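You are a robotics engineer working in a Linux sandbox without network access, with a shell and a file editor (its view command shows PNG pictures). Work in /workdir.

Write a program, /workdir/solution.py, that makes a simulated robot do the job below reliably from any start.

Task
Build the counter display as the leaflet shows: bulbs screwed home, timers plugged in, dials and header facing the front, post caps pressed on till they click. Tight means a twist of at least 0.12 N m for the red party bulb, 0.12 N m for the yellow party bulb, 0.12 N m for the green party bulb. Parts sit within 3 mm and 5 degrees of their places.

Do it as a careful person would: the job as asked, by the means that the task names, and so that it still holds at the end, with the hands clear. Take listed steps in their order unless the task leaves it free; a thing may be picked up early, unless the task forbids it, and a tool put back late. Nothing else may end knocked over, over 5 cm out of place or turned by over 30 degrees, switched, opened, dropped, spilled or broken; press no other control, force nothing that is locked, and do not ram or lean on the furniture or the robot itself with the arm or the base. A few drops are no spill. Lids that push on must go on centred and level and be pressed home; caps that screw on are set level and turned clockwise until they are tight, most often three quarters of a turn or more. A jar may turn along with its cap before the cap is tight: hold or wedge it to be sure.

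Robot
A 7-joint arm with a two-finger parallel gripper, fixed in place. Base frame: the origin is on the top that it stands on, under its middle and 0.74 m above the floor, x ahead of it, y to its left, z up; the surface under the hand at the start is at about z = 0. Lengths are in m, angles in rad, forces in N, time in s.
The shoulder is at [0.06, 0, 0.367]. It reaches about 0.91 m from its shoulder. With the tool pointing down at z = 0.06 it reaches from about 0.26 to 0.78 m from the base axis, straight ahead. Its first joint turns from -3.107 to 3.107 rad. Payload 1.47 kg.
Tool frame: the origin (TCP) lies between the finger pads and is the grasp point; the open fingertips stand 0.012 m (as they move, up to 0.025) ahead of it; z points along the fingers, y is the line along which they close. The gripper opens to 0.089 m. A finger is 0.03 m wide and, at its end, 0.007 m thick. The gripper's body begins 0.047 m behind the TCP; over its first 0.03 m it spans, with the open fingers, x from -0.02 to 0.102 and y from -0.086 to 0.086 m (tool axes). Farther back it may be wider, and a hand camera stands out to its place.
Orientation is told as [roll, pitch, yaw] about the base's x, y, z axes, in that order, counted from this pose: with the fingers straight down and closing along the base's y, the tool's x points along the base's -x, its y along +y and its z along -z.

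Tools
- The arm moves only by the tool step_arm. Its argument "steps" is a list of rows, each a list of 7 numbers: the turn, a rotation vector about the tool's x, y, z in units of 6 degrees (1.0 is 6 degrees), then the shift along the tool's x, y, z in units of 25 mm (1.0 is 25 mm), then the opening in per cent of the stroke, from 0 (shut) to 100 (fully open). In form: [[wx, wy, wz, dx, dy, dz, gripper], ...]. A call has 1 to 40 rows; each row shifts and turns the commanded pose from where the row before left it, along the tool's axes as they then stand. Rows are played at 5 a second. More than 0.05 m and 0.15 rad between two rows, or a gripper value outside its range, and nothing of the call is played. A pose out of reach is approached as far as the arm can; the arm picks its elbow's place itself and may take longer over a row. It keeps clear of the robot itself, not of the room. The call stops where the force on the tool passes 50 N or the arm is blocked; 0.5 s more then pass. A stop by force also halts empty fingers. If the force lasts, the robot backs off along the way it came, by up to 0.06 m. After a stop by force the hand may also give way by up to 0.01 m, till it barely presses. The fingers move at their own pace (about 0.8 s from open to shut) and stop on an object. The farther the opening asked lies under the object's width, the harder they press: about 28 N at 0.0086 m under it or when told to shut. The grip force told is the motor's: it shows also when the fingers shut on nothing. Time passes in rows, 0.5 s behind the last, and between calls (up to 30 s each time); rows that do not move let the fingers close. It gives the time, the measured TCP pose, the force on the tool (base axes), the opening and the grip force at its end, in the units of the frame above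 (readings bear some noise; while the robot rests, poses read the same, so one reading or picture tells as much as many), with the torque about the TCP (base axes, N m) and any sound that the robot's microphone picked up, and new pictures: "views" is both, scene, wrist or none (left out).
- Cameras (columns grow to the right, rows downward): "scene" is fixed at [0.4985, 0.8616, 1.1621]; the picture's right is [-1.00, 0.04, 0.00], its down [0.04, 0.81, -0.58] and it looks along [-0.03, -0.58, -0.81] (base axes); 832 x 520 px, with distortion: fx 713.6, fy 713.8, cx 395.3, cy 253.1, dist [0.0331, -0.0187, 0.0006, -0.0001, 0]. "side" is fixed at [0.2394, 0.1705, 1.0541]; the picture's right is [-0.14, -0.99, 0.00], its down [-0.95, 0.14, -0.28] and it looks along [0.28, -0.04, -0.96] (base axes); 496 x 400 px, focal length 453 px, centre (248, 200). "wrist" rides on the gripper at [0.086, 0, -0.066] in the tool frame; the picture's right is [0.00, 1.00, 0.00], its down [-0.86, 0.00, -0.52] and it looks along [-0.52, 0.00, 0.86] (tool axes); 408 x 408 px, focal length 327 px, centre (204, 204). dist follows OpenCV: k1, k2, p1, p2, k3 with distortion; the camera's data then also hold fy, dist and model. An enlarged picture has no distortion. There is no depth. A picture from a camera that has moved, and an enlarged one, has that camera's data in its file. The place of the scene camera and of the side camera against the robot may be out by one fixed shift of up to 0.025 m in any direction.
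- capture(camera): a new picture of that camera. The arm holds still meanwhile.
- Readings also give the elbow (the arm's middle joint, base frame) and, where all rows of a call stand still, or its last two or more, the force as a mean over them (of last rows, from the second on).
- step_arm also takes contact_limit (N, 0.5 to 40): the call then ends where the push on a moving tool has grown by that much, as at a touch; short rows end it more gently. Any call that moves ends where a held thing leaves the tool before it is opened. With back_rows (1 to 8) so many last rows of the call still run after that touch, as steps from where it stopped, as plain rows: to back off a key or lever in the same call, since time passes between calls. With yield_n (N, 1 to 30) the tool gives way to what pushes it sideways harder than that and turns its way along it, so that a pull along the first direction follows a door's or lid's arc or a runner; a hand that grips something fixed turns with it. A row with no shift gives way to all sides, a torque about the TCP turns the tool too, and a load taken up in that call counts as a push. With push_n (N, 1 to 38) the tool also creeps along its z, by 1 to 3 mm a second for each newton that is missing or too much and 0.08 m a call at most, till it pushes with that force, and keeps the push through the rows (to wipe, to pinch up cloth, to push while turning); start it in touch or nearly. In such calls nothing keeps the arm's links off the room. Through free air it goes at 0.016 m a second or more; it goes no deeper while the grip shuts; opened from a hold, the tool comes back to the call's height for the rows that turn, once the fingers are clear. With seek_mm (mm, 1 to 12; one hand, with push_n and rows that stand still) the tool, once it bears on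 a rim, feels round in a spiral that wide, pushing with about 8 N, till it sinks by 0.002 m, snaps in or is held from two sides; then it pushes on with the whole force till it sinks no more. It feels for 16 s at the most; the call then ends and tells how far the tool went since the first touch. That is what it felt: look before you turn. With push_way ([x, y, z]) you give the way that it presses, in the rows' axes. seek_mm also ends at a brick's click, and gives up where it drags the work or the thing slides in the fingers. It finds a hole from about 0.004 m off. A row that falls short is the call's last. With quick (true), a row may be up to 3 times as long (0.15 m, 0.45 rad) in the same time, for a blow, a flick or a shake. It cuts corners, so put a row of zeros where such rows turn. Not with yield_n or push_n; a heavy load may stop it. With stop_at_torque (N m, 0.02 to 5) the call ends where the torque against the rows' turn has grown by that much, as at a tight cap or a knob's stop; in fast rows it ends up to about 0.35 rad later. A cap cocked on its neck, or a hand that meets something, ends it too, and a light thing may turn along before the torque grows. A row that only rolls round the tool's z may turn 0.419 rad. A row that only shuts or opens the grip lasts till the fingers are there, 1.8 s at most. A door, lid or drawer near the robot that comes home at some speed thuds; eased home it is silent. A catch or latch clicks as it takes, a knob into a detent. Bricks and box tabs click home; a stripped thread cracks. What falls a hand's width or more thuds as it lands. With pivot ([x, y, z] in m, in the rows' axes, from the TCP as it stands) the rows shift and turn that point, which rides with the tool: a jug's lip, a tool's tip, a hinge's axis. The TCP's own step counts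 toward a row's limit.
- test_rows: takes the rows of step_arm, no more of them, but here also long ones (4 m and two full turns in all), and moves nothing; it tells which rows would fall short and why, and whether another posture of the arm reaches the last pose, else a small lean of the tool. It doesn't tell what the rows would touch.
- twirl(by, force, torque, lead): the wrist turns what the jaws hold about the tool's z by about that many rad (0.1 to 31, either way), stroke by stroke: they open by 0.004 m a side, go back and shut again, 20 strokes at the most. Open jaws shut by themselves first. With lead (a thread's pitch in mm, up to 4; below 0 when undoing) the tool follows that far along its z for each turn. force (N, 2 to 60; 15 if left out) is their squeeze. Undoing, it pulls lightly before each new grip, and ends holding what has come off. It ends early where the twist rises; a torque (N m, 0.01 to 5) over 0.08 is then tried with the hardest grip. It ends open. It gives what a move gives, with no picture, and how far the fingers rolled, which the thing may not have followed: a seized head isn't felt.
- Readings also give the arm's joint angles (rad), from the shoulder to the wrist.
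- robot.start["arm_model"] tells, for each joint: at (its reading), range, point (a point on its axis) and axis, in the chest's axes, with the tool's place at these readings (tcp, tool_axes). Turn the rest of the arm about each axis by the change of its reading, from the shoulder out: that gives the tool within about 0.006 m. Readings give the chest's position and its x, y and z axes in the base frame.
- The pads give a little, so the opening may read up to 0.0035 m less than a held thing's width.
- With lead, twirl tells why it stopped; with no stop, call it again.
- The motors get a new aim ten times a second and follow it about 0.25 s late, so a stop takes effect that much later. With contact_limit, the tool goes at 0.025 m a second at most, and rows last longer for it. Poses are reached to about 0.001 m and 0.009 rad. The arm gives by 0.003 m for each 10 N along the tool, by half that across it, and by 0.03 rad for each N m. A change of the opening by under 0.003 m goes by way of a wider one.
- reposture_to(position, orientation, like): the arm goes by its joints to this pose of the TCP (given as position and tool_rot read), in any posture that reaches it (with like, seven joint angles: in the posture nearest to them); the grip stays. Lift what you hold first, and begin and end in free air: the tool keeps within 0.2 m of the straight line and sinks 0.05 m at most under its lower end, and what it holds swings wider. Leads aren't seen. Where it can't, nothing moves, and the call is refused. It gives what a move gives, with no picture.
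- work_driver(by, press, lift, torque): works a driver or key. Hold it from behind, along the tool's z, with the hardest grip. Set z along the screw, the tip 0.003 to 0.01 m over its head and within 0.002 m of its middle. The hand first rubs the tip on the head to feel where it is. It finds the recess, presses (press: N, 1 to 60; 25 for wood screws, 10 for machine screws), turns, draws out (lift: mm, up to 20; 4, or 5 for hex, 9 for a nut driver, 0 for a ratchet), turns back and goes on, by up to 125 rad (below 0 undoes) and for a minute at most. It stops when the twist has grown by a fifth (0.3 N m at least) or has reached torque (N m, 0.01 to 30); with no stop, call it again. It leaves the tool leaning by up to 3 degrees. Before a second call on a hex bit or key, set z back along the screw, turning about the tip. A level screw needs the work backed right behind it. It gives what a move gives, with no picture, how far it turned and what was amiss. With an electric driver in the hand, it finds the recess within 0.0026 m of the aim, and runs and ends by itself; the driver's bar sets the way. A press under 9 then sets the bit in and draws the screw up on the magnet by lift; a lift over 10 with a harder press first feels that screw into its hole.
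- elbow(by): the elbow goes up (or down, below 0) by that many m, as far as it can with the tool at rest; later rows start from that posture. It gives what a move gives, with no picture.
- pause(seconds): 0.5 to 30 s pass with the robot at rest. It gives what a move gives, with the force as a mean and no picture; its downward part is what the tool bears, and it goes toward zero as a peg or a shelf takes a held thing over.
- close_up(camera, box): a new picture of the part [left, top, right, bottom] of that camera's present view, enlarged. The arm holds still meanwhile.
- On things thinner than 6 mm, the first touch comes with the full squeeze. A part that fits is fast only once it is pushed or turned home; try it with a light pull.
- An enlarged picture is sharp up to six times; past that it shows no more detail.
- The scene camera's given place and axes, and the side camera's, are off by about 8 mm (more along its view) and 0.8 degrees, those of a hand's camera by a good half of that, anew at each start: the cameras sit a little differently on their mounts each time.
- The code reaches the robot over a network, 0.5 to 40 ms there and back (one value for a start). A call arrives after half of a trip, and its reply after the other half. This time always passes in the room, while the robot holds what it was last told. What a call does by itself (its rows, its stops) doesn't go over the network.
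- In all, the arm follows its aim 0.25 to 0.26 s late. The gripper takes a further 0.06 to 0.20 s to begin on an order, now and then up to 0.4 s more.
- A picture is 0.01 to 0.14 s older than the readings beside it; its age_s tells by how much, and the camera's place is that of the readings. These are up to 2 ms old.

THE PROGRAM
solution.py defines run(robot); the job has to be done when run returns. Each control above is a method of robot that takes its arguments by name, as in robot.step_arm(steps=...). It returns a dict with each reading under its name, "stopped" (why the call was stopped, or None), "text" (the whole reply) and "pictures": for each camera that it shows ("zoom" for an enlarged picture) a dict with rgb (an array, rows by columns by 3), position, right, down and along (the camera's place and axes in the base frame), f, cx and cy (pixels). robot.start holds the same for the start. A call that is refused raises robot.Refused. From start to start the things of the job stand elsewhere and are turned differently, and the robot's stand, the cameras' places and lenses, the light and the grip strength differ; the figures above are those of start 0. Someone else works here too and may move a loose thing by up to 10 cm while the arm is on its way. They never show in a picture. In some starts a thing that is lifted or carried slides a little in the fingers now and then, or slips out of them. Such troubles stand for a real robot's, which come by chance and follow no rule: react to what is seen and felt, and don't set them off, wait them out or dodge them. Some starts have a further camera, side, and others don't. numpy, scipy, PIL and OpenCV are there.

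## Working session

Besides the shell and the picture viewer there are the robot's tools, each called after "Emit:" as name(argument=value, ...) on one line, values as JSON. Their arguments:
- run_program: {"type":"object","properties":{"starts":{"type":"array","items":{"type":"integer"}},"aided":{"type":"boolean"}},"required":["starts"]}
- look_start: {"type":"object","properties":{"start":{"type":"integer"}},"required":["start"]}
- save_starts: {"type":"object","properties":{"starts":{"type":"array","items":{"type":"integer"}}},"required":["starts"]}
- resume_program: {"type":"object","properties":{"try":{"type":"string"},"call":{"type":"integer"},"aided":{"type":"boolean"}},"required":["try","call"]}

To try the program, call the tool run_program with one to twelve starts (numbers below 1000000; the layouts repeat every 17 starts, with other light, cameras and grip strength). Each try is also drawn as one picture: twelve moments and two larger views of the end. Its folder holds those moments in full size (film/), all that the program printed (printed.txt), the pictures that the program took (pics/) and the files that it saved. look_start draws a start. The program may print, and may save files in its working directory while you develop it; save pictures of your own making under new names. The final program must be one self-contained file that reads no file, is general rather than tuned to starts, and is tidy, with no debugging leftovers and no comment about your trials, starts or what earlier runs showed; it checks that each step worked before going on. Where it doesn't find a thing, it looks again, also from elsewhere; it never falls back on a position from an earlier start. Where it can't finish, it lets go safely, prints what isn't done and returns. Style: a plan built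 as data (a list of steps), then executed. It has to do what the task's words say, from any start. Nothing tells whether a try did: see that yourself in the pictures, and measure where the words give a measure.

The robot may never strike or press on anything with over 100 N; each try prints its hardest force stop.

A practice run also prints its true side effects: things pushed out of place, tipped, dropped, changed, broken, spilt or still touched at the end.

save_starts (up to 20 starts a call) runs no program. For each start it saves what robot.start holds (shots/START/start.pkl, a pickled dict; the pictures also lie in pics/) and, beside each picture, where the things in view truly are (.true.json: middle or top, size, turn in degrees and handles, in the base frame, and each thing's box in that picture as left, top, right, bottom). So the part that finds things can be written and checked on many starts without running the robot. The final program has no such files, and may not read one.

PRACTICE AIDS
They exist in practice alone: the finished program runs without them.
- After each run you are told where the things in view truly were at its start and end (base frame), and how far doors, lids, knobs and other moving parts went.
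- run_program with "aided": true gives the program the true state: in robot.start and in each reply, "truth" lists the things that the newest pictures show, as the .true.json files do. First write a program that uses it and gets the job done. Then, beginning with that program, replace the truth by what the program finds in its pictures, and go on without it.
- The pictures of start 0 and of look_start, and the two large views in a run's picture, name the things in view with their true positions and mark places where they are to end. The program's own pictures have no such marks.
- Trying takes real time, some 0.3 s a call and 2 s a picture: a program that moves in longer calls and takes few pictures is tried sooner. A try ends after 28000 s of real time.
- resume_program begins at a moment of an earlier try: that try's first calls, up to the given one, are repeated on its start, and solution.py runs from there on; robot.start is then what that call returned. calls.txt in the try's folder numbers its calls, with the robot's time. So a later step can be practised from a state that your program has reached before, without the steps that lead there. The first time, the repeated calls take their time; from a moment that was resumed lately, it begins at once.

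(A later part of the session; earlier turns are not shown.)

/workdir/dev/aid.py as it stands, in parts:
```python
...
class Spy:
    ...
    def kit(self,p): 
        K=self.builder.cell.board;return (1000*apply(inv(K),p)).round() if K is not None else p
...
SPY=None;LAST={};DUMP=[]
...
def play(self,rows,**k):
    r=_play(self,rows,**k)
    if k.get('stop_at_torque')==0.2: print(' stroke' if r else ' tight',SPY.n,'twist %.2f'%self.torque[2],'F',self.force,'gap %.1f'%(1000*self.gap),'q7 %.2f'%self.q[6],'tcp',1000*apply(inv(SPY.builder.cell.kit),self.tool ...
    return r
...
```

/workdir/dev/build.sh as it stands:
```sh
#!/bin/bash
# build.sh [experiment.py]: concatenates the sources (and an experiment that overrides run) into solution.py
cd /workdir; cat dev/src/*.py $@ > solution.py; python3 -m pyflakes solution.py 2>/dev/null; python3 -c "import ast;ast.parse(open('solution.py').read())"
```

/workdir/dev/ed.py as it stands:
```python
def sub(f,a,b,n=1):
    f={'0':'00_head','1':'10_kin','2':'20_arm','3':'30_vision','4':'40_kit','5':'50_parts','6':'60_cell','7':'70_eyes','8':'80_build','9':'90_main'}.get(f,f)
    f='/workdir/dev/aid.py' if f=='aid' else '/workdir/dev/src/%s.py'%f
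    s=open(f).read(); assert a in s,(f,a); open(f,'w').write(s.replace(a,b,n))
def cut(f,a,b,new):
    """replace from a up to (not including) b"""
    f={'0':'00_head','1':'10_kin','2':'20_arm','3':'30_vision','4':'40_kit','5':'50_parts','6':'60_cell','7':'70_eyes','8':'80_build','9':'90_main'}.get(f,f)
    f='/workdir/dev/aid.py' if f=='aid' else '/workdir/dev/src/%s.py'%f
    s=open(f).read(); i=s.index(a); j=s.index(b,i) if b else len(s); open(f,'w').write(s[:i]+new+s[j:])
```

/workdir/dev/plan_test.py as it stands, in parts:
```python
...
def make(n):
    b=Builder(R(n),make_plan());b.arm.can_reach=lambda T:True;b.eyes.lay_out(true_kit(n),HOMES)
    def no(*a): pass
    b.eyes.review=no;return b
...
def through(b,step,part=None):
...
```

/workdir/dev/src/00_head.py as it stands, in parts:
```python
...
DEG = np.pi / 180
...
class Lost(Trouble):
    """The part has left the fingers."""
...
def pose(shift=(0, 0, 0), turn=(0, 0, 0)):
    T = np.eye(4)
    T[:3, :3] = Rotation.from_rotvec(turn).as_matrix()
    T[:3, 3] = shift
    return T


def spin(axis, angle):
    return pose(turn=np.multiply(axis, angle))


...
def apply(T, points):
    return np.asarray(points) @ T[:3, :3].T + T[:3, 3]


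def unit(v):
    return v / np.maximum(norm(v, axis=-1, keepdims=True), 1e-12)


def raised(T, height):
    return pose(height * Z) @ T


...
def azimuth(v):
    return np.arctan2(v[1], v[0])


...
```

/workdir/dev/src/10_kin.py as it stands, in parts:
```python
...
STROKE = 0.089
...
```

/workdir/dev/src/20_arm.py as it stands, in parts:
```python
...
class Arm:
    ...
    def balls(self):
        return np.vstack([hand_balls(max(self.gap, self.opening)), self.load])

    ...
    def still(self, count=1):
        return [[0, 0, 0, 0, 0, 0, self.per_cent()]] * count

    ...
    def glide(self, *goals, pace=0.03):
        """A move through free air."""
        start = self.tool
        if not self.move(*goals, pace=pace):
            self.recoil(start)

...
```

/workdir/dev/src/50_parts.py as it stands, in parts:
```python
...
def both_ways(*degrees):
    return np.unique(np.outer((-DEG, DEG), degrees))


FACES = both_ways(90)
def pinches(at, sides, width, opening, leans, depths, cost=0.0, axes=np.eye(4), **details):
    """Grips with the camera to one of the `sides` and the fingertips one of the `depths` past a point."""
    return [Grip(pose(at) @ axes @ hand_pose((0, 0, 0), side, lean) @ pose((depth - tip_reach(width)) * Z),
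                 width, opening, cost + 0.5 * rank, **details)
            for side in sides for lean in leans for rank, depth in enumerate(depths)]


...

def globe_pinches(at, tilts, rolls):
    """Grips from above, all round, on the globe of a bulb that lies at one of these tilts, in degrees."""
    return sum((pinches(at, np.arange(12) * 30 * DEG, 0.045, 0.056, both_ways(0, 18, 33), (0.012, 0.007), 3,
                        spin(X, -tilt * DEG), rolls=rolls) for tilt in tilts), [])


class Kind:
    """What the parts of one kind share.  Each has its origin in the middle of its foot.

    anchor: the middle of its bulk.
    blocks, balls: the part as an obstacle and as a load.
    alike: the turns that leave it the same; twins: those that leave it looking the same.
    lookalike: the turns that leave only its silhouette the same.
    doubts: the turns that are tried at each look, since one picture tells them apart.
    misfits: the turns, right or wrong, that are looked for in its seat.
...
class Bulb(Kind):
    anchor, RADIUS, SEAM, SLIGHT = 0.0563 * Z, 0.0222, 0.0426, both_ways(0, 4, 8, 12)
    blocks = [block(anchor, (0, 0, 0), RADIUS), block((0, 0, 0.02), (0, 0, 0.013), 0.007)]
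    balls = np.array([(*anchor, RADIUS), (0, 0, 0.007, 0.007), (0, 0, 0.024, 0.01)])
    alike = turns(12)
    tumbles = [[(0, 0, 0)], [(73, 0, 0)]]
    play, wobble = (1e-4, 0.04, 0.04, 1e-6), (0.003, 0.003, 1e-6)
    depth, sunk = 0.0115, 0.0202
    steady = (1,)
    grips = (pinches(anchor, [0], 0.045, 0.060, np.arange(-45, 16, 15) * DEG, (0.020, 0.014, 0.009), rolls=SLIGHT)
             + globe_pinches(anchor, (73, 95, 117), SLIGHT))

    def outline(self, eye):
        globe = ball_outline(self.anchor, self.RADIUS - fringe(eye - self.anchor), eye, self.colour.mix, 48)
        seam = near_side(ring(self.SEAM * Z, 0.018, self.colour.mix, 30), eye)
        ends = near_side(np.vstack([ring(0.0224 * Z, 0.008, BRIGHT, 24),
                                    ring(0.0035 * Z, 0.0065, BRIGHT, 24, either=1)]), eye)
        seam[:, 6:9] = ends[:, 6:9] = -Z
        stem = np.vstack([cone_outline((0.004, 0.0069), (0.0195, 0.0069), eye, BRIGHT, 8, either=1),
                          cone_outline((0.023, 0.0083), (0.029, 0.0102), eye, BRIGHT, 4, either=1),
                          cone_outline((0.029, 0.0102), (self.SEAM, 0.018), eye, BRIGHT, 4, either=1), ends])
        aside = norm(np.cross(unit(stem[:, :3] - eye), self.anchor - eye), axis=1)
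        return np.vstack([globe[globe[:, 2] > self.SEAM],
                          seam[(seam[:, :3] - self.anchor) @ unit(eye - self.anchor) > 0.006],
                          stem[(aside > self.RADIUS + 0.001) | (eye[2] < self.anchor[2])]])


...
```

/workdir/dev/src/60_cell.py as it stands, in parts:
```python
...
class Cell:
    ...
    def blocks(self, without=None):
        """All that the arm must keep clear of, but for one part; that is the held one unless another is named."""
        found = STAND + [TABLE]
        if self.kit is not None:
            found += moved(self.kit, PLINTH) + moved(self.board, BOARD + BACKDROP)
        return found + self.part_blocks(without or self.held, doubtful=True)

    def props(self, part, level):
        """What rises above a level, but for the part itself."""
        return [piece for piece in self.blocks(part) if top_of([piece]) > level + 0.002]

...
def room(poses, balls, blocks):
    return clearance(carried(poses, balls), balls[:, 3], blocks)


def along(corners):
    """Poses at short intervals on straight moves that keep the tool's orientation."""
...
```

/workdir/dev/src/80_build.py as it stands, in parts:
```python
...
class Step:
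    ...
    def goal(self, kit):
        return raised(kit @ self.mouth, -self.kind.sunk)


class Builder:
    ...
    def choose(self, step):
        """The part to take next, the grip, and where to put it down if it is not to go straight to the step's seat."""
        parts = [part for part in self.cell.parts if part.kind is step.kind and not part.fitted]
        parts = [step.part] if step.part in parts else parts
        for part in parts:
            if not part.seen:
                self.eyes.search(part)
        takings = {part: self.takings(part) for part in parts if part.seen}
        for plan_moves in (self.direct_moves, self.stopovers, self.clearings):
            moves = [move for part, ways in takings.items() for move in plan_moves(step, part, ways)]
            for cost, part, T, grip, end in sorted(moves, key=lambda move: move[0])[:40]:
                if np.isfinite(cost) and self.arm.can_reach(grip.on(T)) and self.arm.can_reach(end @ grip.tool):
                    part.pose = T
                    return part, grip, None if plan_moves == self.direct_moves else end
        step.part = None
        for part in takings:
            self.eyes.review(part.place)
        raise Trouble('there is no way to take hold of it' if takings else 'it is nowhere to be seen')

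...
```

View /tmp/m.png

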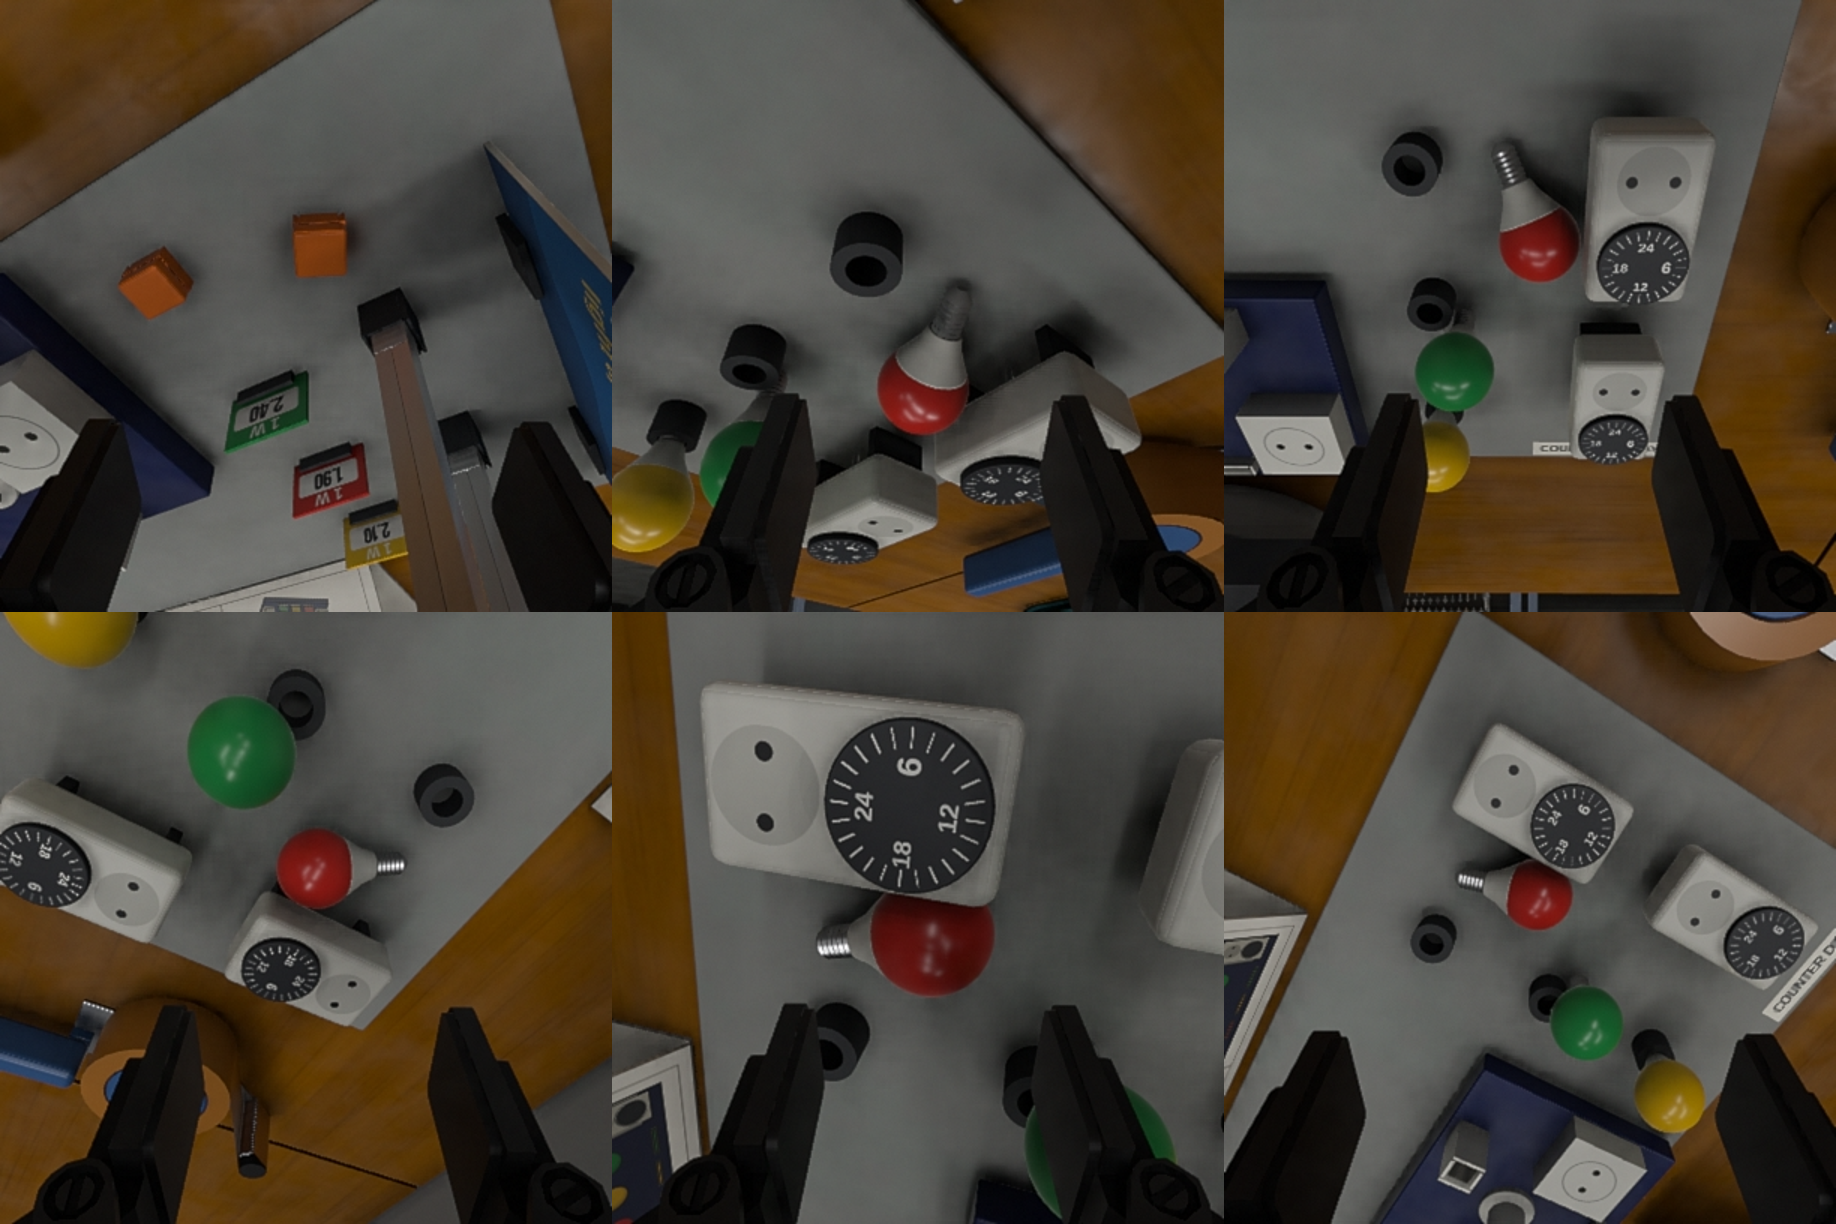

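```bash
cd /workdir/dev && export OMP_NUM_THREADS=1 && python3 - <<'E'
from ed import *
cut('5','def globe_pinches','class Kind:','''def lying_pinches(at, swivels, width, depths, **details):
    """Grips from above across the axis of a round part that lies on the level or with its foot propped up."""
    return sum((pinches(at, np.add.outer(FACES, swivels).ravel(), width, width + 0.011, both_ways(0, 18, 33), depths, 3,
                        spin(X, -tilt * DEG), **details) for tilt in (73, 95, 117)), [])


''')
sub('5','''             + globe_pinches(anchor, (73, 95, 117), SLIGHT))''','''             + lying_pinches(anchor, both_ways(0, 16, 30), 0.045, (0.012, 0.007), rolls=SLIGHT)
             + lying_pinches(0.006 * Z, both_ways(0, 8), 0.014, (0.004, 0.001)))''')
sub('8','''        for plan_moves in (self.direct_moves, self.stopovers, self.clearings):
''','''        baffled = sum(norm(miss[:3, 3] - parts[0].place) < 0.07 for miss, _ in self.cell.misses) > 2
        for plan_moves in [self.clearings] * int(baffled) + [self.direct_moves, self.stopovers, self.clearings]:
''')
sub('8','''        """The part to take next, the grip, and where to put it down if it is not to go straight to the step's seat."""
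''','''        """The part to take next, the grip, and where to put it down if it is not to go straight to the step's seat.

        Where the hand has missed again and again, it first makes room.
        """
''')
E
cd /workdir && bash dev/build.sh && cd dev && cat plan_map.py; cat exp_drop.py
```

```text
"""map of where a lying part can be recovered from: plan_map.py STEP LAYOUT"""
from plan_test import *
i=int(sys.argv[1]);rng=np.random.default_rng(0)
for n in map(int,sys.argv[2:]):
    b=make(n);plan=b.plan;print('layout',n)
    for s,p in zip(plan[:i],b.cell.parts): p.pose=s.goal(b.cell.kit);p.fitted=True;s.state='done'
    step=plan[i];p=b.cell.parts[i];keep=[q.pose for q in b.cell.parts]
    for y in np.arange(-.07,-.2,-.02):
        row=''
        for x in np.arange(.08,.46,.04):
            for q,T in zip(b.cell.parts,keep): q.pose=T
            at=apply(b.cell.kit,(x,y,0));lev=b.cell.level(at)
            for _ in range(30):
                p.pose=pose((*at[:2],lev),rng.uniform(0,7)*Z)@step.kind.rests[1][1]
                if room(p.pose[None],p.kind.balls,b.cell.props(p,lev))[0]>0: break
            else: row+=' #';continue
            step.part=p;r=through(b,step)[0];row+=' X' if 'FAIL' in r or 'LOOP' in r else ' %d'%len(r)
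        print('%4d'%round(1000*y),row,flush=True)
VARIANTS=[('ticket',),('post','cap'),('ticket',),('timer','green bulb')]
RNG=np.random.default_rng();PENDING=[]
_take=Builder.take
def take(self,part,grip):
    _take(self,part,grip);arm=self.arm
    if PENDING:
        PENDING.pop();to=unit((self.cell.kit[:3,3]-arm.tool[:3,3])*(1,1,0));up=RNG.uniform(0,.08)
        arm.glide(raised(arm.tool,up))
        goal=pose(to*RNG.uniform(0,.1))@arm.tool
        if room(along([arm.tool,goal]),arm.balls(),self.cell.blocks()).min()>.005: arm.glide(goal)
        print(' DROP',SPY.n,'at',SPY.kit((arm.tool@self.cell.hold)[:3,3]))
        arm.opening=min(STROKE,arm.gap+.012);arm.play(arm.still(3));arm.opening=0;arm.play(arm.still());arm.play(arm.still(2));raise Lost('by hand')
Builder.take=take
_perf=Builder.perform
def perform(self,step,*a):
    PENDING[:]=[1];return _perf(self,step,*a)
Builder.perform=perform
_run=run
def run(robot):
    global ONLY
    ONLY=VARIANTS[ticket_no(TAG)%len(VARIANTS)];print(ONLY);_run(robot)
TAG='d2'
```

```bash
cd /workdir/dev && export OMP_NUM_THREADS=1 && python3 - <<'E'
from ed import *
sub('8','''        baffled = sum(norm(miss[:3, 3] - parts[0].place) < 0.07 for miss, _ in self.cell.misses) > 2
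        for plan_moves in [self.clearings] * int(baffled) + [self.direct_moves, self.stopovers, self.clearings]:
''','''        planners = [self.direct_moves, self.stopovers, self.clearings]
        if sum(norm(miss[:3, 3] - part.place) < 0.07 for miss, _ in self.cell.misses for part in takings) > 3:
            planners, self.cell.misses = [self.clearings] + planners[:2], []
        for plan_moves in planners:
''')
E
cd /workdir && bash dev/build.sh && cd dev && cat > plan_roll.py <<'E'
"""bulbs that have rolled against something"""
from plan_test import *
from multiprocessing import Pool
def one(a):
    n,seed=a;rng=np.random.default_rng(seed);i=seed%3
    b=make(n);plan=b.plan
    for s,p in zip(plan[:i],b.cell.parts): p.pose=s.goal(b.cell.kit);p.fitted=True;s.state='done'
    step=plan[i];p=b.cell.parts[i]
    while 1:
        at=apply(b.cell.kit,(rng.uniform(-.05,.4),rng.uniform(-.09,.22),0));lev=.009
        T=pose((*at[:2],lev),rng.uniform(0,7)*Z)@step.kind.rests[1][1];tip=apply(T,-.02*Z);w=rng.choice((-1,1))
        P=np.array([pose(tip,w*a*Z)@pose(-tip)@T for a in np.arange(0,1.5,.01)]);r=room(P,p.kind.balls,b.cell.props(p,lev))
        if r[0]>0 and r.min()<0: break
    p.pose=P[np.argmax(r<0)-1];where=(1000*apply(inv(b.cell.kit),p.place)[:2]).round(),round(azimuth((inv(b.cell.kit)@p.pose)[:,2])/DEG)
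    step.part=p;return n,i,where,through(b,step)[0]
with Pool(2) as pool: R=pool.map(one,[(n,s+100*n) for n in (0,6,2,3,7,14) for s in range(12)])
for r in R:
    if len(r[3])>1 or 'FAIL' in r[3]: print(*r)
print(len(R),sum('FAIL' in r[3] or 'LOOP' in r[3] for r in R))
E
time python3 plan_roll.py | cut -c1-230
```

```text
0 1 (array([448., -31.]), -20) ['lean 0 seat 73 w45 d30 STOP Bulb [ 68. 174.] tilt 73 (1s)', 'lean 28 seat 45 w45 d10 (1s)']
0 2 (array([312., 160.]), -108) ['lean 18 seat 91 w14 d35 STOP Bulb [-28. 174.] tilt 73 (1s)', 'lean 28 seat 45 w45 d10 (1s)']
0 0 (array([ 378., -119.]), 33) ['FAIL']
0 0 (array([ 447., -102.]), -67) ['lean 18 seat 91 w14 d35 STOP Bulb [158. 198.] tilt 73 (1s)', 'lean 28 seat 45 w45 d10 (1s)']
6 0 (array([312., 173.]), -127) ['lean 18 seat 91 w14 d35 STOP Bulb [-48. 174.] tilt 73 (1s)', 'lean 28 seat 45 w45 d10 (1s)']
6 0 (array([272.,  39.]), -160) ['lean 18 seat 55 w14 d35 STOP Bulb [ 86. 108.] tilt 73 (1s)', 'lean 28 seat 45 w45 d10 (1s)']
6 2 (array([ 52., 236.]), 0) ['lean 29 seat 73 w45 d35 STOP Bulb [ 62. 198.] tilt 73 (1s)', 'lean 18 seat 56 w45 d30 (1s)']
2 0 (array([396.,  76.]), -164) ['lean 0 seat 73 w14 d35 STOP Bulb [-33. 207.] tilt 73 (1s)', 'lean 28 seat 45 w45 d10 (1s)']
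2 2 (array([ 48., 236.]), -173) ['lean 29 seat 73 w45 d35 STOP Bulb [-33. 207.] tilt 73 (1s)', 'lean 28 seat 45 w45 d10 (1s)']
3 1 (array([312., 117.]), -72) ['lean 5 seat 77 w14 d35 STOP Bulb [-87. 113.] tilt 73 (1s)', 'lean 28 seat 45 w45 d10 (1s)']
3 1 (array([ 27., 236.]), -8) ['lean 29 seat 73 w45 d35 STOP Bulb [-107.  133.] tilt 73 (1s)', 'lean 28 seat 45 w45 d10 (1s)']
3 2 (array([312.,  57.]), -117) ['lean 15 seat 15 w52 d0 STOP Timer [-60. 160.] tilt 0 (10s)', 'lean 23 seat 58 w45 d35 (0s)']
3 1 (array([ 71., 236.]), 17) ['lean 0 seat 73 w14 d35 STOP Bulb [ -7. 133.] tilt 73 (1s)', 'lean 28 seat 45 w45 d10 (1s)']
7 1 (array([237.,  15.]), 163) ['lean 0 seat 73 w14 d35 STOP Bulb [140. 106.] tilt 73 (2s)', 'lean 28 seat 45 w45 d10 (1s)']
14 0 (array([277.,   5.]), 96) ['lean 14 seat 67 w45 d35 STOP Bulb [-87. 113.] tilt 73 (1s)', 'lean 28 seat 45 w45 d10 (1s)']
14 1 (array([362., -51.]), 16) ['lean 0 seat 73 w14 d35 STOP Bulb [187. 187.] tilt 73 (1s)', 'lean 18 seat 58 w45 d30 (1s)']
72 1
real	0m38.543s
user	1m7.946s
sys	0m3.378s
```

```bash
cd /workdir/dev && cat > exp_neck.py <<'E'
RNG=np.random.default_rng();PENDING=[];NECK=[]
_take=Builder.take
def take(self,part,grip):
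    _take(self,part,grip);arm=self.arm;NECK.clear()
    if PENDING:
        PENDING.pop();to=unit((self.cell.kit[:3,3]-arm.tool[:3,3])*(1,1,0))
        goal=pose(to*.035)@arm.tool
        if room(along([arm.tool,goal]),arm.balls(),self.cell.blocks()).min()>.005: arm.glide(goal,raised(goal,-.03))
        print(' DROP',SPY.n,'at',SPY.kit((arm.tool@self.cell.hold)[:3,3]));NECK.append(1)
        arm.opening=min(STROKE,arm.gap+.03);arm.width=0;arm.play(arm.still(3));arm.glide(raised(arm.tool,.05));raise Lost('by hand')
Builder.take=take
_tk=Builder.takings
def takings(self,part):
    r=_tk(self,part);return ([t for t in r if t[2].width<.02] or r) if NECK else r
Builder.takings=takings
_perf=Builder.perform
def perform(self,step,*a):
    PENDING[:]=[1]*int(abs(self.cell.kit[1,3]-.02)>.01);return _perf(self,step,*a)
Builder.perform=perform
ONLY=('bulb',)
E
cd .. && bash dev/build.sh dev/aid.py dev/exp_neck.py
```

```text
(no output)
```

Emit:
run_program(starts=[184,175,176,172,182,177], aided=true)

```text
start 184: the program ran to its end; ended at 393 s after 213 calls; force stops 0; side effects: none; picture: runs/046_start184/film.png
truly, at the start (base frame, m): grooved post middle [0.286, 0.345, 0.098], turned -90.0 degrees; grooved post middle [0.386, 0.345, 0.098], turned -90.0 degrees; header board middle [0.346, 0.415, 0.074], turned 0.0 degrees; red price ticket middle [0.371, 0.265, 0.027], turned -90.0 degrees; yellow price ticket middle [0.441, 0.265, 0.027], turned -90.0 degrees; green price ticket middle [0.301, 0.265, 0.027], turned -90.0 degrees; post cap middle [0.231, 0.336, 0.018], turned -117.0 degrees; post cap middle [0.211, 0.26, 0.018], turned -90.0 degrees; red party bulb middle [0.432, -0.241, 0.048], turned 42.0 degrees; yellow party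 bulb middle [0.236, -0.225, 0.048], turned -90.0 degrees; green party bulb middle [0.312, -0.244, 0.048], turned 47.0 degrees; dial timer middle [0.271, -0.34, 0.04], turned -90.0 degrees; dial timer middle [0.401, -0.34, 0.04], turned -90.0 degrees; display leaflet middle [0.596, 0.02, 0.133], turned -90.0 degrees; display kit board middle [0.326, 0.02, 0.019], turned -90.0 degrees; display plinth middle [0.256, 0.02, 0.04], turned -90.0 degrees
truly, at the end (base frame, m): grooved post middle [0.286, 0.345, 0.098], turned -90.0 degrees; grooved post middle [0.386, 0.345, 0.098], turned -90.0 degrees; header board middle [0.346, 0.415, 0.074], turned 0.0 degrees; red price ticket middle [0.371, 0.265, 0.027], turned -90.0 degrees; yellow price ticket middle [0.441, 0.265, 0.027], turned -90.0 degrees; green price ticket middle [0.301, 0.265, 0.027], turned -90.0 degrees; post cap middle [0.231, 0.336, 0.018], turned -117.0 degrees; post cap middle [0.211, 0.26, 0.018], turned -90.0 degrees; red party bulb middle [0.261, 0.092, 0.083], turned 50.0 degrees; yellow party bulb middle [0.261, 0.02, 0.083], turned -23.0 degrees; green party bulb middle [0.262, -0.052, 0.083], turned -40.0 degrees; dial timer middle [0.271, -0.341, 0.04], turned -87.0 degrees; dial timer middle [0.401, -0.34, 0.04], turned -90.0 degrees; display plinth middle [0.256, 0.02, 0.04], turned -90.0 degrees; display kit board middle [0.326, 0.02, 0.019], turned -90.0 degrees; display leaflet middle [0.603, 0.023, 0.133], turned -90.0 degrees
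                                                                                                                                                                                                                                                                                                                                                                                                                                                                                                                                                                                                                                                                                                                                                                                                                                                                                                                                                                                                                                                                                                                                                                                                                                                                                                                                                                                                                                                                                                                                                                                                                                                                                                                                                                                                                                                                                                                                                                                                                                                                                                                                                                                                                                                                                                                                                                                                                                                                                               p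linth moved [0.5 0.2] worst (1.1, 'green bulb') [] NOT DONE [] [] calls 213 real 333 cpu 47 pics 33

start 175: the program ran to its end; ended at 406 s after 241 calls; force stops 0; side effects: none; picture: runs/046_start175/film.png
truly, at the start (base frame, m): grooved post middle [0.694, 0.289, 0.098], turned -135.0 degrees; grooved post middle [0.764, 0.218, 0.098], turned -135.0 degrees; header board middle [0.786, 0.296, 0.074], turned -45.0 degrees; red price ticket middle [0.697, 0.172, 0.027], turned -135.0 degrees; yellow price ticket middle [0.747, 0.123, 0.027], turned -135.0 degrees; green price ticket middle [0.648, 0.222, 0.027], turned -135.0 degrees; post cap middle [0.63, 0.332, 0.018], turned -135.0 degrees; post cap middle [0.581, 0.282, 0.018], turned -135.0 degrees; red party bulb middle [0.372, -0.225, 0.048], turned -149.0 degrees; yellow party bulb middle [0.255, -0.079, 0.048], turned -135.0 degrees; green party bulb middle [0.319, -0.142, 0.048], turned -135.0 degrees; dial timer middle [0.199, -0.185, 0.04], turned -135.0 degrees; dial timer middle [0.291, -0.277, 0.04], turned -135.0 degrees; display plinth middle [0.443, 0.081, 0.04], turned -135.0 degrees; display kit board middle [0.492, 0.031, 0.019], turned -135.0 degrees
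truly, at the end (base frame, m): grooved post middle [0.694, 0.289, 0.098], turned -135.0 degrees; grooved post middle [0.764, 0.218, 0.098], turned -135.0 degrees; header board middle [0.786, 0.296, 0.074], turned -45.0 degrees; red price ticket middle [0.697, 0.172, 0.027], turned -135.0 degrees; yellow price ticket middle [0.747, 0.123, 0.027], turned -135.0 degrees; green price ticket middle [0.648, 0.222, 0.027], turned -135.0 degrees; post cap middle [0.63, 0.331, 0.018], turned -135.0 degrees; post cap middle [0.581, 0.282, 0.018], turned -135.0 degrees; red party bulb middle [0.497, 0.128, 0.083], turned -91.0 degrees; yellow party bulb middle [0.446, 0.077, 0.083], turned -132.0 degrees; green party bulb middle [0.395, 0.026, 0.083], turned 96.0 degrees; dial timer middle [0.199, -0.185, 0.04], turned -135.0 degrees; dial timer middle [0.291, -0.277, 0.04], turned -135.0 degrees; display plinth middle [0.443, 0.08, 0.04], turned -135.0 degrees; display kit board middle [0.492, 0.031, 0.019], turned -135.0 degrees
                                                                                                                                                                                                                                                                                                                                                                                                                                                                                                                                                                                                                                                                                                                                                                                                                                                                                                                                                                                                                                                                                                                                                                                                                                                                                                                                                                                                                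                                                                                                                                                                                                                                                                                                                                                                                                                                                                                                                                                                                                                                                                                                                                                                                                                                                                                                                                                                                                                                                                            plinth moved [ 0.3 -0.3] worst (0.9, 'yellow bulb') [] NOT DONE [] [] calls 241 real 375 cpu 42 pics 37

start 176: the program ran to its end; ended at 391 s after 232 calls; force stops 0; side effects: none; picture: runs/046_start176/film.png
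truly, at the start (base frame, m): grooved post middle [0.658, 0.254, 0.098], turned -135.0 degrees; grooved post middle [0.729, 0.183, 0.098], turned -135.0 degrees; header board middle [0.75, 0.261, 0.074], turned -45.0 degrees; red price ticket middle [0.662, 0.137, 0.027], turned -135.0 degrees; yellow price ticket middle [0.711, 0.088, 0.027], turned -135.0 degrees; green price ticket middle [0.612, 0.187, 0.027], turned -135.0 degrees; post cap middle [0.595, 0.296, 0.018], turned -135.0 degrees; post cap middle [0.545, 0.233, 0.018], turned -40.0 degrees; red party bulb middle [0.347, -0.241, 0.048], turned -135.0 degrees; yellow party bulb middle [0.22, -0.114, 0.048], turned -135.0 degrees; green party bulb middle [0.284, -0.178, 0.048], turned -135.0 degrees; dial timer middle [0.163, -0.22, 0.04], turned -135.0 degrees; dial timer middle [0.264, -0.314, 0.04], turned 11.0 degrees; display leaflet middle [0.647, -0.195, 0.133], turned -135.0 degrees; display kit board middle [0.457, -0.004, 0.019], turned -135.0 degrees; display plinth middle [0.407, 0.045, 0.04], turned -135.0 degrees
truly, at the end (base frame, m): grooved post middle [0.659, 0.254, 0.098], turned -135.0 degrees; grooved post middle [0.729, 0.183, 0.098], turned -135.0 degrees; header board middle [0.75, 0.261, 0.074], turned -45.0 degrees; red price ticket middle [0.662, 0.137, 0.027], turned -135.0 degrees; yellow price ticket middle [0.712, 0.087, 0.027], turned -135.0 degrees; green price ticket middle [0.613, 0.186, 0.027], turned -135.0 degrees; post cap middle [0.595, 0.296, 0.018], turned -135.0 degrees; post cap middle [0.545, 0.232, 0.018], turned -40.0 degrees; red party bulb middle [0.461, 0.092, 0.083], turned -115.0 degrees; yellow party bulb middle [0.41, 0.041, 0.083], turned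 -101.0 degrees; green party bulb middle [0.359, -0.01, 0.083], turned -104.0 degrees; dial timer middle [0.163, -0.22, 0.04], turned -135.0 degrees; dial timer middle [0.265, -0.314, 0.04], turned 11.0 degrees; display plinth middle [0.406, 0.044, 0.04], turned -135.0 degrees; display kit board middle [0.457, -0.004, 0.019], turned -135.0 degrees
                                                                                                                                                                                                                                                                                                                                                                                                                                                                                                                                                                                                                                                                                                                                                                                                                                                                                                                                                                                                                                                                                                                                                                                                                                                                                                                                                                                                                                                                                                                                                                                                                                                                                                                                                                                                                                                                                                                                                                                                                                                                                                                                  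                                                                                                                                                                                                                                                                                                                                                               plinth moved [0.4 0.3] worst (1.0, 'red bulb') [] NOT DONE [] [] calls 232 real 334 cpu 38 pics 33

start 172: the program ran to its end; ended at 540 s after 317 calls; force stops 1, the hardest at 50 N; side effects: none; picture: runs/046_start172/film.png
truly, at the start (base frame, m): grooved post middle [0.286, 0.445, 0.098], turned -90.0 degrees; grooved post middle [0.386, 0.445, 0.098], turned -90.0 degrees; header board middle [0.346, 0.515, 0.074], turned 0.0 degrees; red price ticket middle [0.371, 0.365, 0.027], turned -90.0 degrees; yellow price ticket middle [0.441, 0.365, 0.027], turned -90.0 degrees; green price ticket middle [0.301, 0.365, 0.027], turned -90.0 degrees; post cap middle [0.211, 0.43, 0.018], turned -90.0 degrees; post cap middle [0.206, 0.375, 0.018], turned 6.0 degrees; red party bulb middle [0.425, -0.144, 0.048], turned -33.0 degrees; yellow party bulb middle [0.236, -0.125, 0.048], turned -90.0 degrees; green party bulb middle [0.326, -0.125, 0.048], turned -90.0 degrees; dial timer middle [0.271, -0.24, 0.04], turned -90.0 degrees; dial timer middle [0.395, -0.255, 0.04], turned -45.0 degrees; display leaflet middle [0.596, 0.12, 0.133], turned -90.0 degrees; display kit board middle [0.326, 0.12, 0.019], turned -90.0 degrees; blue tape gun middle [0.332, -0.416, 0.029], turned 2.0 degrees
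truly, at the end (base frame, m): grooved post middle [0.286, 0.445, 0.098], turned -90.0 degrees; grooved post middle [0.386, 0.445, 0.098], turned -90.0 degrees; header board middle [0.346, 0.515, 0.074], turned 0.0 degrees; red price ticket middle [0.371, 0.365, 0.027], turned -90.0 degrees; yellow price ticket middle [0.441, 0.365, 0.027], turned -90.0 degrees; green price ticket middle [0.301, 0.365, 0.027], turned -90.0 degrees; post cap middle [0.211, 0.43, 0.018], turned -90.0 degrees; post cap middle [0.206, 0.375, 0.018], turned 6.0 degrees; red party bulb middle [0.26, 0.193, 0.083], turned -35.0 degrees; yellow party bulb middle [0.26, 0.121, 0.083], turned -62.0 degrees; green party bulb middle [0.26, 0.049, 0.083], turned 15.0 degrees; dial timer middle [0.271, -0.24, 0.04], turned -90.0 degrees; dial timer middle [0.396, -0.257, 0.04], turned -50.0 degrees; display plinth middle [0.255, 0.121, 0.04], turned -90.0 degrees; display kit board middle [0.326, 0.12, 0.019], turned -90.0 degrees; display leaflet middle [0.596, 0.12, 0.133], turned -90.0 degrees
                                                                                                                                                                                                                                                                                                                                                                                                                                                                                                                                                                                                                                                                                                                                                                                                                                                                                                                                                                                                                                                                                                                                                                                                                                                                                                                                                                 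                                                                                                                                                                                                                                                                                                                                                                                                                                                                                                                                                                                                                                                                                                                                                                                                                                                                                                                                                                                                                                                                                                                           plinth moved [-0.8 -0.5] worst (0.5, 'yellow bulb') [] NOT DONE [] [] calls 317 real 474 cpu 73 pics 56

start 182: the program ran to its end; ended at 456 s after 268 calls; force stops 0; side effects: none; picture: runs/046_start182/film.png
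truly, at the start (base frame, m): grooved post middle [0.286, 0.645, 0.098], turned -90.0 degrees; grooved post middle [0.386, 0.645, 0.098], turned -90.0 degrees; header board middle [0.346, 0.715, 0.074], turned 0.0 degrees; red price ticket middle [0.371, 0.565, 0.027], turned -90.0 degrees; yellow price ticket middle [0.441, 0.565, 0.027], turned -90.0 degrees; green price ticket middle [0.301, 0.565, 0.027], turned -90.0 degrees; post cap middle [0.211, 0.63, 0.018], turned -90.0 degrees; post cap middle [0.211, 0.56, 0.018], turned -90.0 degrees; red party bulb middle [0.416, 0.075, 0.048], turned -90.0 degrees; yellow party bulb middle [0.236, 0.075, 0.048], turned -90.0 degrees; green party bulb middle [0.326, 0.075, 0.048], turned -90.0 degrees; dial timer middle [0.281, 0.001, 0.035], turned 117.0 degrees; dial timer middle [0.41, -0.028, 0.04], turned 103.0 degrees; display plinth middle [0.256, 0.32, 0.04], turned -90.0 degrees; display kit board middle [0.326, 0.32, 0.019], turned -90.0 degrees; shipping label middle [0.243, 0.865, 0.075], turned -90.0 degrees
truly, at the end (base frame, m): grooved post middle [0.286, 0.645, 0.098], turned -90.0 degrees; grooved post middle [0.386, 0.645, 0.098], turned -90.0 degrees; header board middle [0.346, 0.715, 0.074], turned 0.0 degrees; red price ticket middle [0.371, 0.565, 0.027], turned -90.0 degrees; yellow price ticket middle [0.441, 0.565, 0.027], turned -90.0 degrees; green price ticket middle [0.301, 0.565, 0.027], turned -90.0 degrees; post cap middle [0.211, 0.63, 0.018], turned -90.0 degrees; post cap middle [0.211, 0.56, 0.018], turned -90.0 degrees; red party bulb middle [0.261, 0.392, 0.083], turned 126.0 degrees; yellow party bulb middle [0.261, 0.32, 0.083], turned -87.0 degrees; green party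 bulb middle [0.261, 0.248, 0.083], turned 124.0 degrees; dial timer middle [0.281, 0.001, 0.035], turned 117.0 degrees; dial timer middle [0.41, -0.028, 0.04], turned 103.0 degrees; display plinth middle [0.256, 0.32, 0.04], turned -90.0 degrees; display kit board middle [0.326, 0.32, 0.019], turned -90.0 degrees
                                                                                                                                                                                                                                                                                                                                                                                                                                                                                                                                                                                                                                                                                                                                                                                                                                                                                                                                                                                                                                                                                                                                                                                                                                                                                                                                                                                                                                                                                                                                                                                                                                                                                                                                                                                                                                                                                                                                                                                                                                                                                                                                                                    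                                                                                                                                                                                                                                                                                                                        plinth moved [ 0.4 -0.6] worst (0.5, 'yellow bulb') [] NOT DONE [] [] calls 268 real 372 cpu 57 pics 44

start 177: the program ran to its end; ended at 475 s after 278 calls; force stops 0; side effects: none; picture: runs/046_start177/film.png
truly, at the start (base frame, m): grooved post middle [0.286, 0.145, 0.098], turned -90.0 degrees; grooved post middle [0.386, 0.145, 0.098], turned -90.0 degrees; header board middle [0.346, 0.215, 0.074], turned 0.0 degrees; red price ticket middle [0.371, 0.065, 0.027], turned -90.0 degrees; yellow price ticket middle [0.441, 0.065, 0.027], turned -90.0 degrees; green price ticket middle [0.301, 0.065, 0.027], turned -90.0 degrees; post cap middle [0.211, 0.13, 0.018], turned -90.0 degrees; post cap middle [0.211, 0.06, 0.018], turned -90.0 degrees; red party bulb middle [0.416, -0.425, 0.048], turned -90.0 degrees; yellow party bulb middle [0.254, -0.442, 0.048], turned -141.0 degrees; green party bulb middle [0.326, -0.425, 0.048], turned -90.0 degrees; dial timer middle [0.271, -0.54, 0.04], turned -90.0 degrees; dial timer middle [0.401, -0.54, 0.04], turned -90.0 degrees; display plinth middle [0.256, -0.18, 0.04], turned -90.0 degrees; display kit board middle [0.326, -0.18, 0.019], turned -90.0 degrees; blue tape gun middle [0.332, -0.716, 0.029], turned 2.0 degrees
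truly, at the end (base frame, m): grooved post middle [0.286, 0.145, 0.098], turned -90.0 degrees; grooved post middle [0.386, 0.145, 0.098], turned -90.0 degrees; header board middle [0.346, 0.215, 0.074], turned 0.0 degrees; red price ticket middle [0.371, 0.065, 0.027], turned -90.0 degrees; yellow price ticket middle [0.441, 0.065, 0.027], turned -90.0 degrees; green price ticket middle [0.301, 0.065, 0.027], turned -90.0 degrees; post cap middle [0.211, 0.13, 0.018], turned -90.0 degrees; post cap middle [0.211, 0.06, 0.018], turned -90.0 degrees; red party bulb middle [0.261, -0.108, 0.083], turned -89.0 degrees; yellow party bulb middle [0.261, -0.18, 0.083], turned -9.0 degrees; green party bulb middle [0.26, -0.252, 0.083], turned -147.0 degrees; dial timer middle [0.271, -0.54, 0.04], turned -90.0 degrees; dial timer middle [0.401, -0.54, 0.04], turned -90.0 degrees; display plinth middle [0.256, -0.18, 0.04], turned -90.0 degrees; display kit board middle [0.326, -0.18, 0.019], turned -90.0 degrees; display leaflet middle [0.596, -0.18, 0.133], turned -90.0 degrees
                                                                                                                                                                                                                                                                                                                                                                                                                                                                                                                                                                                                                                                                                                                                                                                                                                                                                                                                                                                                                                                                                                                                                                                                                                                                                                                                                          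                                                                                                                                                                                                                                                                                                                                                                                                                                                                                                                                                                                                                                                                                                                                                                                                                                                                                                                                                                                                                                                                                                                                   plinth moved [ 0.1 -1.3] worst (1.1, 'green bulb') [] NOT DONE [] [] calls 278 real 400 cpu 70 pics 47
```

```bash
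cd /workdir/dev && for s in 184 172 182 177; do echo "## $s"; grep -E "choose|^screw|~|DROP|hold" ../runs/046_start$s/printed.txt | grep -v "torque grew\|by hand" | cut -c1-170; done
```

```text
## 184
 choose 30  lean 15 seat 15 roll 0 w 45 
 hold 41 foot shift [ 0.3 -0.1  0.4] turn [ 0.3  0.6 -0.1] err [-0.2  0.7 -0.3] yaw - tilt 0.8/2 sup 0.84 n 132
 choose 86  lean 15 seat 15 roll 0 w 45 
 hold 96 foot shift [-0.4  0.4  0.3] turn [-0.3 -0.7  0.1] err [0.1 0.8 0. ] yaw - tilt 0.9/0 sup 0.84 n 135
 choose 141  lean 15 seat 15 roll 0 w 45 
  ~moved 143 reposture_to t=261 green party bulb [264.  55.  48.] -> [290.   0.  29.] yaw 47.0 -52.0 tilt 67 tcp [269.  71. 126.]
  ~moved 144 capture t=261 green party bulb [290.   0.  29.] -> [303.  -9.  29.] yaw -52.0 105.0 tilt 67 tcp [269.  71. 126.]
  ~moved 145 reposture_to t=263 green party bulb [303.  -9.  29.] -> [314. -20.  26.] yaw 105.0 -96.0 tilt 73 tcp [295.  32. 207.]
 choose 152  lean 18 seat 58 roll 0 w 45 
 hold 163 foot shift [-0.2  1.9  1.7] turn [-1.  -1.2  1.1] err [0.4 0.  0.8] yaw - tilt 1.9/2 sup 0.71 n 107
  ~moved 171 step_arm t=313 display leaflet [  1. 339. 133.] -> [ -1. 345. 133.] yaw -90.0 -89.0 tilt 0 tcp [ 56.  91. 188.]
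screw in the green bulb: there is no free way
screw in the green bulb: there is no free way
## 172
 choose 29  lean 0 seat 0 roll 0 w 45 
  ~heard 31 reposture_to thud
  ~moved 31 reposture_to t=66 red party bulb [265. 170.  48.] -> [308. 137.  26.] yaw -33.0 -56.0 tilt 73 tcp [264. 170. 129.]
 choose 38  lean 0 seat 73 roll 0 w 14 stopover [-167.  113.   15.] tilt 73
  ~stopped 46 step_arm stopped in row 3: the force on the tool passed its limit at 50 N (the readings are from after the stop); the commanded pose is now the measured one
screw in the red bulb: the arm was stopped on its way: stopped in row 3: the force on the tool passed its limit at 50 N (the readings are from after the stop); the comman
 hold 49 foot shift [-9.1  0.1  7. ] turn [ -0.  -11.1  -0. ] err [ 0.  -5.6 -0.1] yaw - tilt 62.2/72 sup 0.62 n 30
  ~moved 53 step_arm t=97 red party bulb [307. 142.  29.] -> [304. 144.  26.] yaw -48.0 -50.0 tilt 73 tcp [288. 163.  50.]
screw in the red bulb: it lies badly in the hand
 choose 56  lean 0 seat 73 roll 0 w 14 stopover [-94. 160.  15.] tilt 73
 choose 66  lean 18 seat 55 roll 0 w 14 stopover [-167.  113.   15.] tilt 73
screw in the red bulb: the hand met something on its way to the part
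 choose 77  lean 0 seat 73 roll 0 w 14 stopover [-13. 207.  15.] tilt 73
screw in the red bulb: the hand met something on its way to the part
 choose 87  lean 18 seat 55 roll 0 w 14 stopover [ 60. 106.  15.] tilt 73
screw in the red bulb: the hand met something on its way to the part
 choose 99  lean 0 seat 73 roll 0 w 14 stopover [-67. 207.  15.] tilt 73
 hold 108 foot shift [0. 0. 0.] turn [0. 0. 0.] err [-5.2 -0.9 -1.2] yaw - tilt 73.3/73 sup 0.74 n 17
 choose 114  lean 28 seat 45 roll 0 w 45 
 hold 125 foot shift [-1.5 -5.1  0.4] turn [ 3.8 -1.2 -3.7] err [-0.  -0.9 -0. ] yaw - tilt 5.4/5 sup 0.74 n 110
 hold 128 foot shift [-0.3  0.1  0.3] turn [-0.1 -0.3  0.1] err [ 0.5 -0.8  0.8] yaw - tilt 0.1/1 sup 0.76 n 113
 choose 172  lean 15 seat 15 roll 0 w 45 
 DROP 179 at [210. -16.  19.]
  ~moved 180 step_arm t=302 yellow party bulb [210. -16.  58.] -> [232. -53.  32.] yaw -90.0 -57.0 tilt 79 tcp [211. -15.  78.]
  ~moved 181 step_arm t=302 yellow party bulb [232. -53.  32.] -> [225. -52.  26.] yaw -57.0 -55.0 tilt 73 tcp [210. -15. 128.]
 choose 190  lean 21 seat 63 roll 0 w 45 
 hold 200 foot shift [-0.7 -0.4  1.2] turn [ 0.4 -2.2 -0.8] err [-0.5 -1.1  0.5] yaw - tilt 2.5/1 sup 0.77 n 109
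 choose 244  lean 14 seat 15 roll 0 w 45 
 DROP 251 at [211.  59.  20.]
  ~moved 252 step_arm t=425 green party bulb [212.  60.  58.] -> [229. 104.  27.] yaw -90.0 75.0 tilt 74 tcp [211.  61.  79.]
  ~moved 253 step_arm t=426 green party bulb [229. 104.  27.] -> [239.  99.  26.] yaw 75.0 73.0 tilt 73 tcp [211.  61. 128.]
 choose 262  lean 18 seat 58 roll 0 w 45 
 hold 272 foot shift [-0.1 -0.2 -0.1] turn [ 0.5 -1.4  0.7] err [-0.6 -0.3 -0.4] yaw - tilt 1.6/1 sup 0.73 n 56
## 182
 choose 34  lean 0 seat 0 roll 0 w 45 
 DROP 42 at [216. 141.  19.]
  ~moved 43 step_arm t=85 red party bulb [215. 141.  57.] -> [180. 129.  26.] yaw -90.0 5.0 tilt 73 tcp [215. 141.  78.]
  ~moved 44 step_arm t=86 red party bulb [180. 129.  26.] -> [178. 135.  26.] yaw 5.0 9.0 tilt 73 tcp [215. 140. 127.]
 choose 53  lean 0 seat 73 roll 0 w 14 stopover [ 27. 187.  15.] tilt 73
  ~moved 58 step_arm t=107 red party bulb [178. 135.  26.] -> [174. 139.  26.] yaw 9.0 3.0 tilt 73 tcp [207. 146.  39.]
 hold 62 foot shift [0. 0. 0.] turn [ 0.  0. -0.] err [ 4.2 -2.7  0.5] yaw - tilt 73.0/73 sup 0.26 n 19
 choose 68  lean 28 seat 45 roll 0 w 45 
 choose 74  lean 28 seat 45 roll 0 w 45 
 hold 82 foot shift [-1.8  0.4  0.6] turn [-0.1 -1.7  0.1] err [ 0.6 -0.6  0.2] yaw - tilt 2.0/1 sup 0.76 n 111
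 choose 126  lean 15 seat 15 roll 0 w 45 
 DROP 133 at [210. -18.  19.]
  ~slide 134 step_arm yellow party bulb [2.  0.9 9.8] tilt 0
 choose 140  lean 15 seat 15 roll 0 w 45 
 hold 150 foot shift [-0.8  1.2  0.1] turn [-0.8 -1.   0.2] err [ 1.  -0.3  0.3] yaw - tilt 1.3/1 sup 0.79 n 127
 choose 195  lean 15 seat 15 roll 0 w 45 
 DROP 202 at [211.  59.  20.]
  ~slide 203 step_arm green party bulb [ 5.6 11.1 10.4] tilt 19
  ~moved 204 step_arm t=348 green party bulb [219.  68.  47.] -> [220.  95.  26.] yaw -94.0 -108.0 tilt 73 tcp [210.  61. 130.]
 choose 213  lean 43 seat 30 roll 0 w 45 
 hold 223 foot shift [-1.  -0.  -0.1] turn [ 0.2 -1.1 -0.1] err [0.5 0.2 0.6] yaw - tilt 1.2/1 sup 0.86 n 130
## 177
 choose 19  lean 15 seat 15 roll 0 w 45 
 DROP 26 at [216. 143.  19.]
  ~slide 27 step_arm red party bulb [ 2.6 -0.6  9.5] tilt 0
 choose 33  lean 15 seat 15 roll 0 w 45 
 hold 43 foot shift [ 3.  -0.  -1.5] turn [ 0.1  3.  -0. ] err [ 0.5 -0.1  0.9] yaw - tilt 3.0/4 sup 0.90 n 141
 choose 88  lean 0 seat 0 roll 0 w 45 
 DROP 95 at [226.   0.  17.]
  ~slide 96 step_arm yellow party bulb [ 1.5 -9.9  9.5] tilt 21
  ~moved 97 step_arm t=175 yellow party bulb [219.   6.  47.] -> [230.  27.  26.] yaw -142.0 -66.0 tilt 73 tcp [226.  -2. 127.]
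screw in the yellow bulb: there is no way to take hold of it
screw in the yellow bulb: there is no way to take hold of it
screw in the yellow bulb: there is no way to take hold of it
screw in the yellow bulb: there is no way to take hold of it
screw in the yellow bulb: there is no way to take hold of it
screw in the yellow bulb: there is no way to take hold of it
screw in the yellow bulb: there is no way to take hold of it
screw in the yellow bulb: there is no way to take hold of it
screw in the yellow bulb: there is no way to take hold of it
 choose 124  lean 0 seat 0 roll 0 w 45 
 DROP 130 at [246.  70.  49.]
  ~moved 131 step_arm t=236 green party bulb [245.  70.  88.] -> [245.  70.  48.] yaw -90.0 -93.0 tilt 0 tcp [245.  70. 108.]
 choose 137  lean 0 seat 0 roll 0 w 45 
 hold 147 foot shift [-1.1  0.4 -0.3] turn [-0.  -1.1  0. ] err [0.5 0.1 0.6] yaw - tilt 1.2/0 sup 0.82 n 120
 choose 192  lean 53 seat 123 roll 0 w 45 stopover [114. 160.  15.] tilt 73
 DROP 201 at [224.  -8.  35.]
  ~slide 202 step_arm yellow party bulb [-15.9   7.8   9.1] tilt 73
 choose 208  lean 26 seat 89 roll 0 w 45 stopover [114. 160.  15.] tilt 73
 hold 217 foot shift [ 0.6 -2.9  5.6] turn [9.  1.5 2.8] err [-0.4  0.5 -0.3] yaw - tilt 67.1/68 sup 0.71 n 72
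 choose 224  lean 28 seat 45 roll 0 w 45 
 hold 234 foot shift [-1.3 -0.2  0.7] turn [ 0.4 -1.7 -0.4] err [1.4 0.2 0.1] yaw - tilt 1.6/1 sup 0.82 n 121
```

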